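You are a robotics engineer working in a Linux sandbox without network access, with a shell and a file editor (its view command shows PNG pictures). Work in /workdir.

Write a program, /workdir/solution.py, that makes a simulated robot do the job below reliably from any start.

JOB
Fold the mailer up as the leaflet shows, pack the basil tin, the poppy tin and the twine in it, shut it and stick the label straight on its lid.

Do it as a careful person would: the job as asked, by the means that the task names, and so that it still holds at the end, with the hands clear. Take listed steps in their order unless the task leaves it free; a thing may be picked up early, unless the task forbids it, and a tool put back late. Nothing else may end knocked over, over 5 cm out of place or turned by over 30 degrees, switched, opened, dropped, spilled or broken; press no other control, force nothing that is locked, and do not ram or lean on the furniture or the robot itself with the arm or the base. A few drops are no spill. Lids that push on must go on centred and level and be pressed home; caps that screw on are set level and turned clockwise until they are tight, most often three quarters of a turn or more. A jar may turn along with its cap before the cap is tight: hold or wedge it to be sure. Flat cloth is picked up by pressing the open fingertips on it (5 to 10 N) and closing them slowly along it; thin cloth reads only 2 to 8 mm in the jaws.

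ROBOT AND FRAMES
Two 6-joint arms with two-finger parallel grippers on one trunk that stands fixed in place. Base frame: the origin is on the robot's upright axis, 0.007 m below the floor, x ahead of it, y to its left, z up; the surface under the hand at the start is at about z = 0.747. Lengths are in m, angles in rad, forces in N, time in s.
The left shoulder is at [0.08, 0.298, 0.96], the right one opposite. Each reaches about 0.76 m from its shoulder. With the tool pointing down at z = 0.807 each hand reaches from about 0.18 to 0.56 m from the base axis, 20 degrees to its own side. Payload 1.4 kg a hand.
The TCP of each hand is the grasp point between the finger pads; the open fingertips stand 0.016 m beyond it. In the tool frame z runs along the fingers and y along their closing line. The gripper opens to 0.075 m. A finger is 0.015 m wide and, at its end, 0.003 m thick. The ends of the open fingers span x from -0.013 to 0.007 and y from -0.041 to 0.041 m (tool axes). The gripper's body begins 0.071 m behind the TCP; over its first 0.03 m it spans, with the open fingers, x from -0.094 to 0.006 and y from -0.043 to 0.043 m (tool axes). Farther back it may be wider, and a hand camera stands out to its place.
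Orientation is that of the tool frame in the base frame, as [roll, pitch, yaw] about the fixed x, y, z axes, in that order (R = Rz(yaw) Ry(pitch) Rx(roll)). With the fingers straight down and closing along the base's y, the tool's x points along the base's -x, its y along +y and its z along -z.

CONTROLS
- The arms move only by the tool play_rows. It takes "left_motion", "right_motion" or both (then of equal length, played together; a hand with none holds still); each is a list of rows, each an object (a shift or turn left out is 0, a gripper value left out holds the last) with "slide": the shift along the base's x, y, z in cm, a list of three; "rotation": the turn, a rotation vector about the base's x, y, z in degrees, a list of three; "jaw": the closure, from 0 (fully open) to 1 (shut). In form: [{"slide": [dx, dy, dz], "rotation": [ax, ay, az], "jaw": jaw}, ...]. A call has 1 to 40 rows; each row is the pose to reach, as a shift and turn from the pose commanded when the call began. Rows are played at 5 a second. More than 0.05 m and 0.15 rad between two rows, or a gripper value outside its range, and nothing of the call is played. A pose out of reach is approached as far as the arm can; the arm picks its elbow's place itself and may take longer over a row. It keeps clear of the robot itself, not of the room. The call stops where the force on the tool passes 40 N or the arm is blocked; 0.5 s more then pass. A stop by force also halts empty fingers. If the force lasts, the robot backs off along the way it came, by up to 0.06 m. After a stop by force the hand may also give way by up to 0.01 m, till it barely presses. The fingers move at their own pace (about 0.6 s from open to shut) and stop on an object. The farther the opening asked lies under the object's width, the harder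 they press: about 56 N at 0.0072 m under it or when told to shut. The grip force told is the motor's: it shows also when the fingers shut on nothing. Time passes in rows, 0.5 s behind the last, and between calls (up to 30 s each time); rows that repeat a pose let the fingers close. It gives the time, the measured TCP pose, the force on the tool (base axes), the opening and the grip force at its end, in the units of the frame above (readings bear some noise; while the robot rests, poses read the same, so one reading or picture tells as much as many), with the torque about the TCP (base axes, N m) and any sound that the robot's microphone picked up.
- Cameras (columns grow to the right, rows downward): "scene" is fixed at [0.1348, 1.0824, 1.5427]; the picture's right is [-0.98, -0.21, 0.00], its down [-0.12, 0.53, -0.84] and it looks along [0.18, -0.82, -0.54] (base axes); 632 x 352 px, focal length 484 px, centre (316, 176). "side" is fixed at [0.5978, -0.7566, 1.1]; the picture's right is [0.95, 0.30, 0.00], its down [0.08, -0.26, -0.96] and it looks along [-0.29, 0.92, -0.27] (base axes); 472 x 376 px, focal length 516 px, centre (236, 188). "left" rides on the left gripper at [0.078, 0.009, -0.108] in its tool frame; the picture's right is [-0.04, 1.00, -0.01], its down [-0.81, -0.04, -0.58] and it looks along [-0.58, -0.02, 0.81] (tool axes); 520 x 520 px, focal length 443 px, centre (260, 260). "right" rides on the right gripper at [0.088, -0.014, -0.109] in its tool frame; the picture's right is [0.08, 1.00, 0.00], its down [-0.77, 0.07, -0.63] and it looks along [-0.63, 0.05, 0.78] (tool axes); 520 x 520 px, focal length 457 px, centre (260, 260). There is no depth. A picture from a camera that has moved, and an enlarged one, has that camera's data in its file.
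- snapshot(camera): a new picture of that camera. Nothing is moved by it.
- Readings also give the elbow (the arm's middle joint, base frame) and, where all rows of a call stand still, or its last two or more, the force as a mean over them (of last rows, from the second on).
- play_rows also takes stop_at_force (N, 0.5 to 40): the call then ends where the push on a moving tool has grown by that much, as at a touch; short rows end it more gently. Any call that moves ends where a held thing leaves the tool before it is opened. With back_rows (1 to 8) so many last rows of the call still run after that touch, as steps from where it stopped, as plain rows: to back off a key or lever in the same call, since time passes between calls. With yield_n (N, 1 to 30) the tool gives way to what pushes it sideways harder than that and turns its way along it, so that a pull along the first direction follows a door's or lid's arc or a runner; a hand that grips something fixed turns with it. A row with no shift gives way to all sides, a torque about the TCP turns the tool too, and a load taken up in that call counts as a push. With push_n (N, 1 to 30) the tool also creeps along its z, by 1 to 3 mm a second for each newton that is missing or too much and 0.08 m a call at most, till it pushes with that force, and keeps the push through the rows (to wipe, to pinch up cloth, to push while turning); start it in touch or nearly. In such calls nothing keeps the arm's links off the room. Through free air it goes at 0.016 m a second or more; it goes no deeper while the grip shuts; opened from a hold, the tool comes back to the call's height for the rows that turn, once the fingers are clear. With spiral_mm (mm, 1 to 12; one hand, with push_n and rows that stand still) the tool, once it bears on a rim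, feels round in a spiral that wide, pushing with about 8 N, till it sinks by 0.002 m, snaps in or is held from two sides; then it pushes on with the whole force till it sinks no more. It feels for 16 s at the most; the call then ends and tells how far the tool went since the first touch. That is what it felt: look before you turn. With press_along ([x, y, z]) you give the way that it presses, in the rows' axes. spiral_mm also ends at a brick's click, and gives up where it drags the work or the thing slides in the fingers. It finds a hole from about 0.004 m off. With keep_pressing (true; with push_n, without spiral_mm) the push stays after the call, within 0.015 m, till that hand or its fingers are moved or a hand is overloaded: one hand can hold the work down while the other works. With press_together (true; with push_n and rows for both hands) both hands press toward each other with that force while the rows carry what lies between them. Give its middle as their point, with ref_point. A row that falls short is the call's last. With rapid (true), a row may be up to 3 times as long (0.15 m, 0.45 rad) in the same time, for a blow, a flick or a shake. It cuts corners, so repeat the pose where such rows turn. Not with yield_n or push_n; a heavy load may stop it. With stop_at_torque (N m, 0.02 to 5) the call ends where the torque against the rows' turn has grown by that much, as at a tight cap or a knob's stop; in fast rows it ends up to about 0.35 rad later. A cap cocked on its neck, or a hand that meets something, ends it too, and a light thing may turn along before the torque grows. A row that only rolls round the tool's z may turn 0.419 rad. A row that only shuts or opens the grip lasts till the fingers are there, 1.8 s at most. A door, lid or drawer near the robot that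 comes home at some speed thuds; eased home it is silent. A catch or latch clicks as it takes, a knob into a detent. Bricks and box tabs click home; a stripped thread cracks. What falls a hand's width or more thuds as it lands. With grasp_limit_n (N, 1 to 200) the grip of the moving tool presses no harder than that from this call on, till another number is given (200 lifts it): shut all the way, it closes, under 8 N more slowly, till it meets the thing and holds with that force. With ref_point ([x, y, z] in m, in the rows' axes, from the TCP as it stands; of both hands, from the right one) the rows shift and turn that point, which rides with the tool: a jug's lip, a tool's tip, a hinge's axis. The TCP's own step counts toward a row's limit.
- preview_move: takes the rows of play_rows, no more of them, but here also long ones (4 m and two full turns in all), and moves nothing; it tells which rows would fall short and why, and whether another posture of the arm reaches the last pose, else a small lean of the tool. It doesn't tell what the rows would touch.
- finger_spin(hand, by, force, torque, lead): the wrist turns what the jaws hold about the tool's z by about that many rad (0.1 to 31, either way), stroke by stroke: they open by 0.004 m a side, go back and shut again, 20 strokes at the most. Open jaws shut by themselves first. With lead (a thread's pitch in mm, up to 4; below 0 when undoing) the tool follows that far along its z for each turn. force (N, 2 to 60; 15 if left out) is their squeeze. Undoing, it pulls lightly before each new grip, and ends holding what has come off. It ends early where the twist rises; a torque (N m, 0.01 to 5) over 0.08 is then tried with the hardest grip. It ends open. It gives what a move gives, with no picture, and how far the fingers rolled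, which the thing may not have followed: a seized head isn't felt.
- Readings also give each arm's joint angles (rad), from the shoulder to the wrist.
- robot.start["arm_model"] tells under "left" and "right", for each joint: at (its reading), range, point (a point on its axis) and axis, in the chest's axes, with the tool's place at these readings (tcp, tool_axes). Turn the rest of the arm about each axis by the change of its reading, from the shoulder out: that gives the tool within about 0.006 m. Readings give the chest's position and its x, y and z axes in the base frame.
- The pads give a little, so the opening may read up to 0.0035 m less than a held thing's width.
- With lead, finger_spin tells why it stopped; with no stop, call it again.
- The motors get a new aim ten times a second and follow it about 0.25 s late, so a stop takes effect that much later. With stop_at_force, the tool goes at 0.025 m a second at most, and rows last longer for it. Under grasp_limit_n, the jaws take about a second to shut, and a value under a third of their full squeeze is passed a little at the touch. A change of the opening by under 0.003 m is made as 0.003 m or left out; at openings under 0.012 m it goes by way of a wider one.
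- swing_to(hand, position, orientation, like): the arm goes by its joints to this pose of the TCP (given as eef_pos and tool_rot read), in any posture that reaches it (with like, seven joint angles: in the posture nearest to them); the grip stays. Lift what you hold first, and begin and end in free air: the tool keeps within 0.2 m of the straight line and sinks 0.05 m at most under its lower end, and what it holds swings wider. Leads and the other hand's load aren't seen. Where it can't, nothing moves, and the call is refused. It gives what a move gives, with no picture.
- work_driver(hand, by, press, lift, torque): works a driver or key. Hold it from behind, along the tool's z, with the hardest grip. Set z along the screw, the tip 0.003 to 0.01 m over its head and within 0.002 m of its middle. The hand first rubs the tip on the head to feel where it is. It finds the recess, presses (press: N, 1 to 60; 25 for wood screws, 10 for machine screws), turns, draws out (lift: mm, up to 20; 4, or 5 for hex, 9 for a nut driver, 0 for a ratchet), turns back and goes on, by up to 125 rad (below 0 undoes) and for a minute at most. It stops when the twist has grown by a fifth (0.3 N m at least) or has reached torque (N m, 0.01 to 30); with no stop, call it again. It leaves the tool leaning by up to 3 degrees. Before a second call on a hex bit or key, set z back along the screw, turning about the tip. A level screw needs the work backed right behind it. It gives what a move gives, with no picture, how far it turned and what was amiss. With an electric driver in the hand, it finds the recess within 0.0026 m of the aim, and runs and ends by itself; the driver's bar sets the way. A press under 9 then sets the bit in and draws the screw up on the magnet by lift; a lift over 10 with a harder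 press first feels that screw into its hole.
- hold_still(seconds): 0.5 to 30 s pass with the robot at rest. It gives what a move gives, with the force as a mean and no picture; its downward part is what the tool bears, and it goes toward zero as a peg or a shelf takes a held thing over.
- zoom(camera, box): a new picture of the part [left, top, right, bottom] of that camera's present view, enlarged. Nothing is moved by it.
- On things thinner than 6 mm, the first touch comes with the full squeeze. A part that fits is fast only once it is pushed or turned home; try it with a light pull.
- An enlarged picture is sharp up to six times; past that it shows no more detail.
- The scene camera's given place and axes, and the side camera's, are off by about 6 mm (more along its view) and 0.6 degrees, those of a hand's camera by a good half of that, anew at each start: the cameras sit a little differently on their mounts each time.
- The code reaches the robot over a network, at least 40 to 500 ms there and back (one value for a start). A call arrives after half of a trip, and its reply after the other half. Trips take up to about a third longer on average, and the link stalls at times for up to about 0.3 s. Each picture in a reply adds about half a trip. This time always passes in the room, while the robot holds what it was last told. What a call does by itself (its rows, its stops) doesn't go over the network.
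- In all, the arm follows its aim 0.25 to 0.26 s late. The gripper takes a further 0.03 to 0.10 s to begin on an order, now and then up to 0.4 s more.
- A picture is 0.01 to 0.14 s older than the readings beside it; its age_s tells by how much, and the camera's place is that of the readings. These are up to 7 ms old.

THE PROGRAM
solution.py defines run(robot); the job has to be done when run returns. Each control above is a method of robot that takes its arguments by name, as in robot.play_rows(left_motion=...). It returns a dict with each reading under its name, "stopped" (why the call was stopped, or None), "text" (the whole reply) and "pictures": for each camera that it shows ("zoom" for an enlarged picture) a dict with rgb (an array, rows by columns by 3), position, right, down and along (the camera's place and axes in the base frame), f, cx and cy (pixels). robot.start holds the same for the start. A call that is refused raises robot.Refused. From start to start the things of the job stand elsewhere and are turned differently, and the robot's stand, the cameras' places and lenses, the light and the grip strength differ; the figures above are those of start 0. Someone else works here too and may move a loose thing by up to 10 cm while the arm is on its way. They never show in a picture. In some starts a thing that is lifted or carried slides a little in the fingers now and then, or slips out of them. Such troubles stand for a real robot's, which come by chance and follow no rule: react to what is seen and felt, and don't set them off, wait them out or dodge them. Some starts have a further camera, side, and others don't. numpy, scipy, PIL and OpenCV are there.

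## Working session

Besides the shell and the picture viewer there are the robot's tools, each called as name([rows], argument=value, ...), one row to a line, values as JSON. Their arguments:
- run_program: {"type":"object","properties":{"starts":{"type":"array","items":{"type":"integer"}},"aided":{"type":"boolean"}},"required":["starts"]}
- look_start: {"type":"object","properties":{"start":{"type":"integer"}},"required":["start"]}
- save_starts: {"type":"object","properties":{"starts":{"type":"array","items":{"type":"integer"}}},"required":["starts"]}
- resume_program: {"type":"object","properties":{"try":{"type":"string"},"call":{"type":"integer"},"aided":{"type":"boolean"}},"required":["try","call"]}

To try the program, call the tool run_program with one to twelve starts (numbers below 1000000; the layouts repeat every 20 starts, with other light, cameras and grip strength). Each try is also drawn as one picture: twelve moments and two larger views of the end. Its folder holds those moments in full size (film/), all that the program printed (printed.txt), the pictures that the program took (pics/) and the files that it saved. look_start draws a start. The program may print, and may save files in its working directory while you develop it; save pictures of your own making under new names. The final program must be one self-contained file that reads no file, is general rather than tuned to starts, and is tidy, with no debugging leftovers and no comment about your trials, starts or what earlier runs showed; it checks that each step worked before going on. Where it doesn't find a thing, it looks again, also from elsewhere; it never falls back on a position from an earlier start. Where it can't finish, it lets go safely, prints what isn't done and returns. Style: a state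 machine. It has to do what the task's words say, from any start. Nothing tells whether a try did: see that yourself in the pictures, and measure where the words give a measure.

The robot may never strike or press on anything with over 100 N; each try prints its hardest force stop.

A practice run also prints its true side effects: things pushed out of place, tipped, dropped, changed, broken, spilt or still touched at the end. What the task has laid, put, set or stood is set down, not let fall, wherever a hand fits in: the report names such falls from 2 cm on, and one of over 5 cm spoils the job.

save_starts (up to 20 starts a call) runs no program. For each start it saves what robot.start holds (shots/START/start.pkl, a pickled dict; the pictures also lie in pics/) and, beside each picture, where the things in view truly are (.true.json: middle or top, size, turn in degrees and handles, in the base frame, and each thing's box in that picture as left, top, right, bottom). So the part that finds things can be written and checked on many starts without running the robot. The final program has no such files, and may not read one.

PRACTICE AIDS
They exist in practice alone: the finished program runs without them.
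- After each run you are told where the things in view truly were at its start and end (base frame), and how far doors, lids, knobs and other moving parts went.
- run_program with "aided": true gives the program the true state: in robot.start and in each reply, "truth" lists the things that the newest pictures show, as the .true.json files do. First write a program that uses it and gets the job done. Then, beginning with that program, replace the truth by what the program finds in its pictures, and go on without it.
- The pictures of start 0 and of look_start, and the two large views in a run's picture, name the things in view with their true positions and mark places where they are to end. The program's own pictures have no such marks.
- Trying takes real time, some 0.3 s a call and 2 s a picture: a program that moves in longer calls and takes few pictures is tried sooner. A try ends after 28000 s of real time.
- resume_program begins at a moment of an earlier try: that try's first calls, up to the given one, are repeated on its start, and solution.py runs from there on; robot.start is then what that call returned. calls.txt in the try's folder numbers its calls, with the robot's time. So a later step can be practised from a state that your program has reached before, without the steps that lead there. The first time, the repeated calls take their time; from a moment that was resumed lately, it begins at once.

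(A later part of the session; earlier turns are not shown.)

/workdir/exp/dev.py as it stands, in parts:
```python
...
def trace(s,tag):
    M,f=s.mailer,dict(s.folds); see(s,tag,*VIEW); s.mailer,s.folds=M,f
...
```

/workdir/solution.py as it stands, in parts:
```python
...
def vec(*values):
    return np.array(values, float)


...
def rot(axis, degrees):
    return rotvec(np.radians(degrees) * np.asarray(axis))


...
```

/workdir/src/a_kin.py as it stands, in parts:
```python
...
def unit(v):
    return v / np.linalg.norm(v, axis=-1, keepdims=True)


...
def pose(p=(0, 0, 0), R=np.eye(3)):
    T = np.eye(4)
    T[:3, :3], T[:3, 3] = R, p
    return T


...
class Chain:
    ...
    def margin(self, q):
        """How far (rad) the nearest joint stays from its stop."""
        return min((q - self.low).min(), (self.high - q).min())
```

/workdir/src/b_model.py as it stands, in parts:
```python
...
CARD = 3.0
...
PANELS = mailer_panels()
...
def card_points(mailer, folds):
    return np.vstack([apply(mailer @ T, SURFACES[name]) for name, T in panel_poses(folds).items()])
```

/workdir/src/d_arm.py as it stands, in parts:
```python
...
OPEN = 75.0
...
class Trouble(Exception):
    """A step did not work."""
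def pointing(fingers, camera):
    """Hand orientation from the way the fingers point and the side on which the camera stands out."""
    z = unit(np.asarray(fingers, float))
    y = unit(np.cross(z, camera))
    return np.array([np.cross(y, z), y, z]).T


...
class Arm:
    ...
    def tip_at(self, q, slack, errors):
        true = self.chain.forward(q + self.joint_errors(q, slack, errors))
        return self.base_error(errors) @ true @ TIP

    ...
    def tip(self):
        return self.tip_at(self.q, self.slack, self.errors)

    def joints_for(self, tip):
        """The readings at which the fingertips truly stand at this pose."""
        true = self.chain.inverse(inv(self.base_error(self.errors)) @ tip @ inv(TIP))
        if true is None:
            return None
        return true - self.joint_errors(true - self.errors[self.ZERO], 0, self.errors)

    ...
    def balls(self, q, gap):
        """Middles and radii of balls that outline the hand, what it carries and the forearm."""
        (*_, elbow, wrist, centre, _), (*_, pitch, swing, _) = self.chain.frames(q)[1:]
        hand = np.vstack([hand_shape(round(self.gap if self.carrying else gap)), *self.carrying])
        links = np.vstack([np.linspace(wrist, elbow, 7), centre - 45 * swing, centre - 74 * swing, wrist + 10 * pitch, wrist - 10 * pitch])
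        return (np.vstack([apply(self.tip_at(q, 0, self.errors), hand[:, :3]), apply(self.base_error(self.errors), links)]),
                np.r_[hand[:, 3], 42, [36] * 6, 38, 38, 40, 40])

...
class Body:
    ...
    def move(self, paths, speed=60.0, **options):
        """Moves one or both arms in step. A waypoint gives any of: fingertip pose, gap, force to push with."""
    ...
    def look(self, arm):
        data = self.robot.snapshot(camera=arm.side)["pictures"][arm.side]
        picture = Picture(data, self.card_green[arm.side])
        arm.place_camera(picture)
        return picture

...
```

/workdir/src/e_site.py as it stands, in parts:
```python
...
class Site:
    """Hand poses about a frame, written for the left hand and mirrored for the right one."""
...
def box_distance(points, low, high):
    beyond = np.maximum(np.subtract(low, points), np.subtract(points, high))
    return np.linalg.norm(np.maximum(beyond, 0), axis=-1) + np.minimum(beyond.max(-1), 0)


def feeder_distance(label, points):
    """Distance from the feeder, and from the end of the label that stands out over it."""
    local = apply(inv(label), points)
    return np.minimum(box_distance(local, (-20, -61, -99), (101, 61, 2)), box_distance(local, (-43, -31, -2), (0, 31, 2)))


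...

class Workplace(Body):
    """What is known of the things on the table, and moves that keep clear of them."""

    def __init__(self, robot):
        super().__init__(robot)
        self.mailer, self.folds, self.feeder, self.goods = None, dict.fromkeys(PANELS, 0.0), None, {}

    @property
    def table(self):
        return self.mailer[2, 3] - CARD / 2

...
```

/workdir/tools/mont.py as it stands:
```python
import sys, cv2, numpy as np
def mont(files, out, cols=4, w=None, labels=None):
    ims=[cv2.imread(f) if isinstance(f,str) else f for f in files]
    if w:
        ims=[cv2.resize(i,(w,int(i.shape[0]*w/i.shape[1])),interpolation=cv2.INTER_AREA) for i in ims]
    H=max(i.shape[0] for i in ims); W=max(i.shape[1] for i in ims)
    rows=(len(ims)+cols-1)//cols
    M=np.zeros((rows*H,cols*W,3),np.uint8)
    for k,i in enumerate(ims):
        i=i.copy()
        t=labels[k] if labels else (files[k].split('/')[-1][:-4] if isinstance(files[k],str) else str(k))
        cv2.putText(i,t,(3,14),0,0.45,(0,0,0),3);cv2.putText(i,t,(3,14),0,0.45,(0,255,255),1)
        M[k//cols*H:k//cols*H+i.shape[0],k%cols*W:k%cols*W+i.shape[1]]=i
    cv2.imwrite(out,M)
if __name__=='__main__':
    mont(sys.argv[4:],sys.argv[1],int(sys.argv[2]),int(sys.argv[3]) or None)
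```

```bash
cd /workdir && df -h . | tail -1 && python3 - <<'E'
import re
s=open('src/e_site.py').read()
i=s.index('\n\nclass Workplace')
s=s[:i]+'''
class Good:
    """A tin or the twine: an upright drum."""

    def __init__(self, top, radius):
        self.top, self.radius = top, radius

    def distance(self, points):
        return np.maximum(np.hypot(*(points - self.top).T[:2]) - self.radius, points[:, 2] - self.top[2])


class Workplace(Body):
    """What is known of the things on the table, and moves that keep clear of them."""

    def __init__(self, robot):
        super().__init__(robot)
        self.mailer, self.folds, self.feeder, self.goods = None, dict.fromkeys(PANELS, 0.0), None, {}

    @property
    def table(self):
        return self.mailer[2, 3] - CARD / 2

    def other(self, arm):
        return self.left if arm is self.right else self.right

    def site(self, arm, offset=0 * Z):
        return Site(pose(offset) @ self.mailer @ pose(1.0 * Z), arm)

    def rest(self, arm):
        return pose((250, arm.sign * 430, 985), pointing((0.1, 0.1 * arm.sign, -1), (-1, -0.6 * arm.sign, 0))), OPEN

    def gauge(self, arm, *ignored):
        """A function that tells how much room (mm) the arm has at given joint angles and gap."""
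        card, idle = cKDTree(card_points(self.mailer, self.folds)), self.other(arm)
        middles, sizes = idle.balls(idle.q, idle.gap)
        obstacles = {"card": lambda points: card.query(points, distance_upper_bound=90)[0] - CARD,
                     "stand": lambda points: box_distance(points, (-200, -440, 0), (156, 440, 843)),
                     "arm": lambda points: (cdist(points, middles) - sizes).min(1) - 15,
                     **{name: good.distance for name, good in self.goods.items()}}
        if self.feeder is not None:
            obstacles["feeder"] = lambda points: feeder_distance(self.feeder, points)

        def room(q, gap):
            points, radii = arm.balls(q, gap)
            distances = [distance(points) for name, distance in obstacles.items() if name not in ignored]
            return (np.array(distances + [points[:, 2] - self.table + 20 * (radii == 0)]) - radii).min()

        return room

    def ease(self, arm, waypoints, room):
        """The least room at these waypoints, with the joints' stops counted in; below zero they can't be used."""
        joints = [(arm.joints_for(tip), gap) for tip, gap in waypoints]
        return min(-99 if q is None else min(100 * arm.chain.margin(q), room(q, gap)) for q, gap in joints)

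    def travel(self, arm, waypoint, speed=200):
        """Takes a hand through free air, by the shortest of a few routes that keeps clear of everything."""
        (goal, gap), room = waypoint, self.gauge(arm)
        if arm.margin(goal) < -0.12:
            raise Trouble(f"the {arm.side} arm can't reach {goal[:3, 3].round()}")
        if np.allclose(goal, arm.goal) and gap == arm.gap_aim:
            return

        def detours(tip):
            ways = -70 * tip[:3, 2], 70 * Z, 150 * Z - 40 * X, vec(-20, 110 * arm.sign, 70)
            return [[]] + [[arm.joints_for(T)] for T in (pose(way) @ tip for way in ways) if arm.margin(T) > 0]

        ends = [arm.q if q is None else q for q in map(arm.joints_for, (arm.goal, goal))]
        middles = [[], [arm.joints_for(self.rest(arm)[0])]]
        routes = [np.array(ends[:1] + sum(stops, []) + ends[1:])
                  for stops in product(detours(arm.goal), middles, detours(goal))]
        first, last, best = room(ends[0], arm.gap), room(ends[1], gap), (-np.inf, None)
        for stops in sorted(routes, key=lambda route: np.abs(np.diff(route, axis=0)).sum()):
            joints = np.vstack([np.linspace(a, b, 2 + int(np.abs((b - a) * (2, 2, 1.5, 1, 1, 1)).max() / 0.11))[1:]
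                                for a, b in zip(stops, stops[1:])])
            gaps, steps = np.linspace(arm.gap_aim, gap, len(joints) + 1)[1:], np.arange(len(joints))
            wanted = np.minimum(first + 2 * steps, last + 2 * steps[::-1]).clip(max=20) - 2
            spare = min(room(q, g) - least for q, g, least in zip(joints, gaps, wanted))
            if spare > best[0] + 1:
                best = spare, [(arm.tip_at(q, 0, arm.errors), g) for q, g in zip(joints[:-1], gaps)]
            if spare >= 0:
                break
        self.trace(f'{arm.side} travel spare {best[0]:.0f} ends {first:.0f} {last:.0f}', best[0] < 0 or last < 2)
        if best[0] < -14:
            raise Trouble(f"the {arm.side} hand has no free way to {goal[:3, 3].round()}")
        self.move({arm: best[1] + [waypoint]}, speed)

    def view(self, arm, point, distance, turned=0):
        """Takes a picture of a point from above, with the camera's bearing as near to the given one as there is room."""
        room, options = self.gauge(arm), []
        toward = unit((arm.chain.base - point) * (1, 1, 0))
        for slant, side in product((10, 22, 35, 48), (0, 45, -45, 90, -90)):
            up = Z * np.cos(np.radians(slant)) + toward * np.sin(np.radians(slant))
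            R = pointing(-up, rot(Z, -arm.sign * side) @ toward) @ rot(Y, 50)
            waypoint = pose(point + distance * up - R @ (85, 0, -124), R), arm.gap_aim if arm.carrying else OPEN
            options.append((min(15, self.ease(arm, [waypoint], room)) - slant / 10 - abs(side - turned) / 45, waypoint))
        self.travel(arm, max(options, key=lambda option: option[0])[1])
        return self.look(arm)


'''
open('src/e_site.py','w').write(s)
E
python3 tools/mont.py v/a.png 4 400 shots/0/pics/000_left.png shots/0/pics/000_right.png shots/4/pics/000_left.png shots/9/pics/000_left.png; ls runs/064_start11/pics | head -5
```

```text
/dev/vda        252G  2.5G   79G   4% /
479_zoom.json
479_zoom.png
480_scene.json
480_scene.png
482_right.json
```

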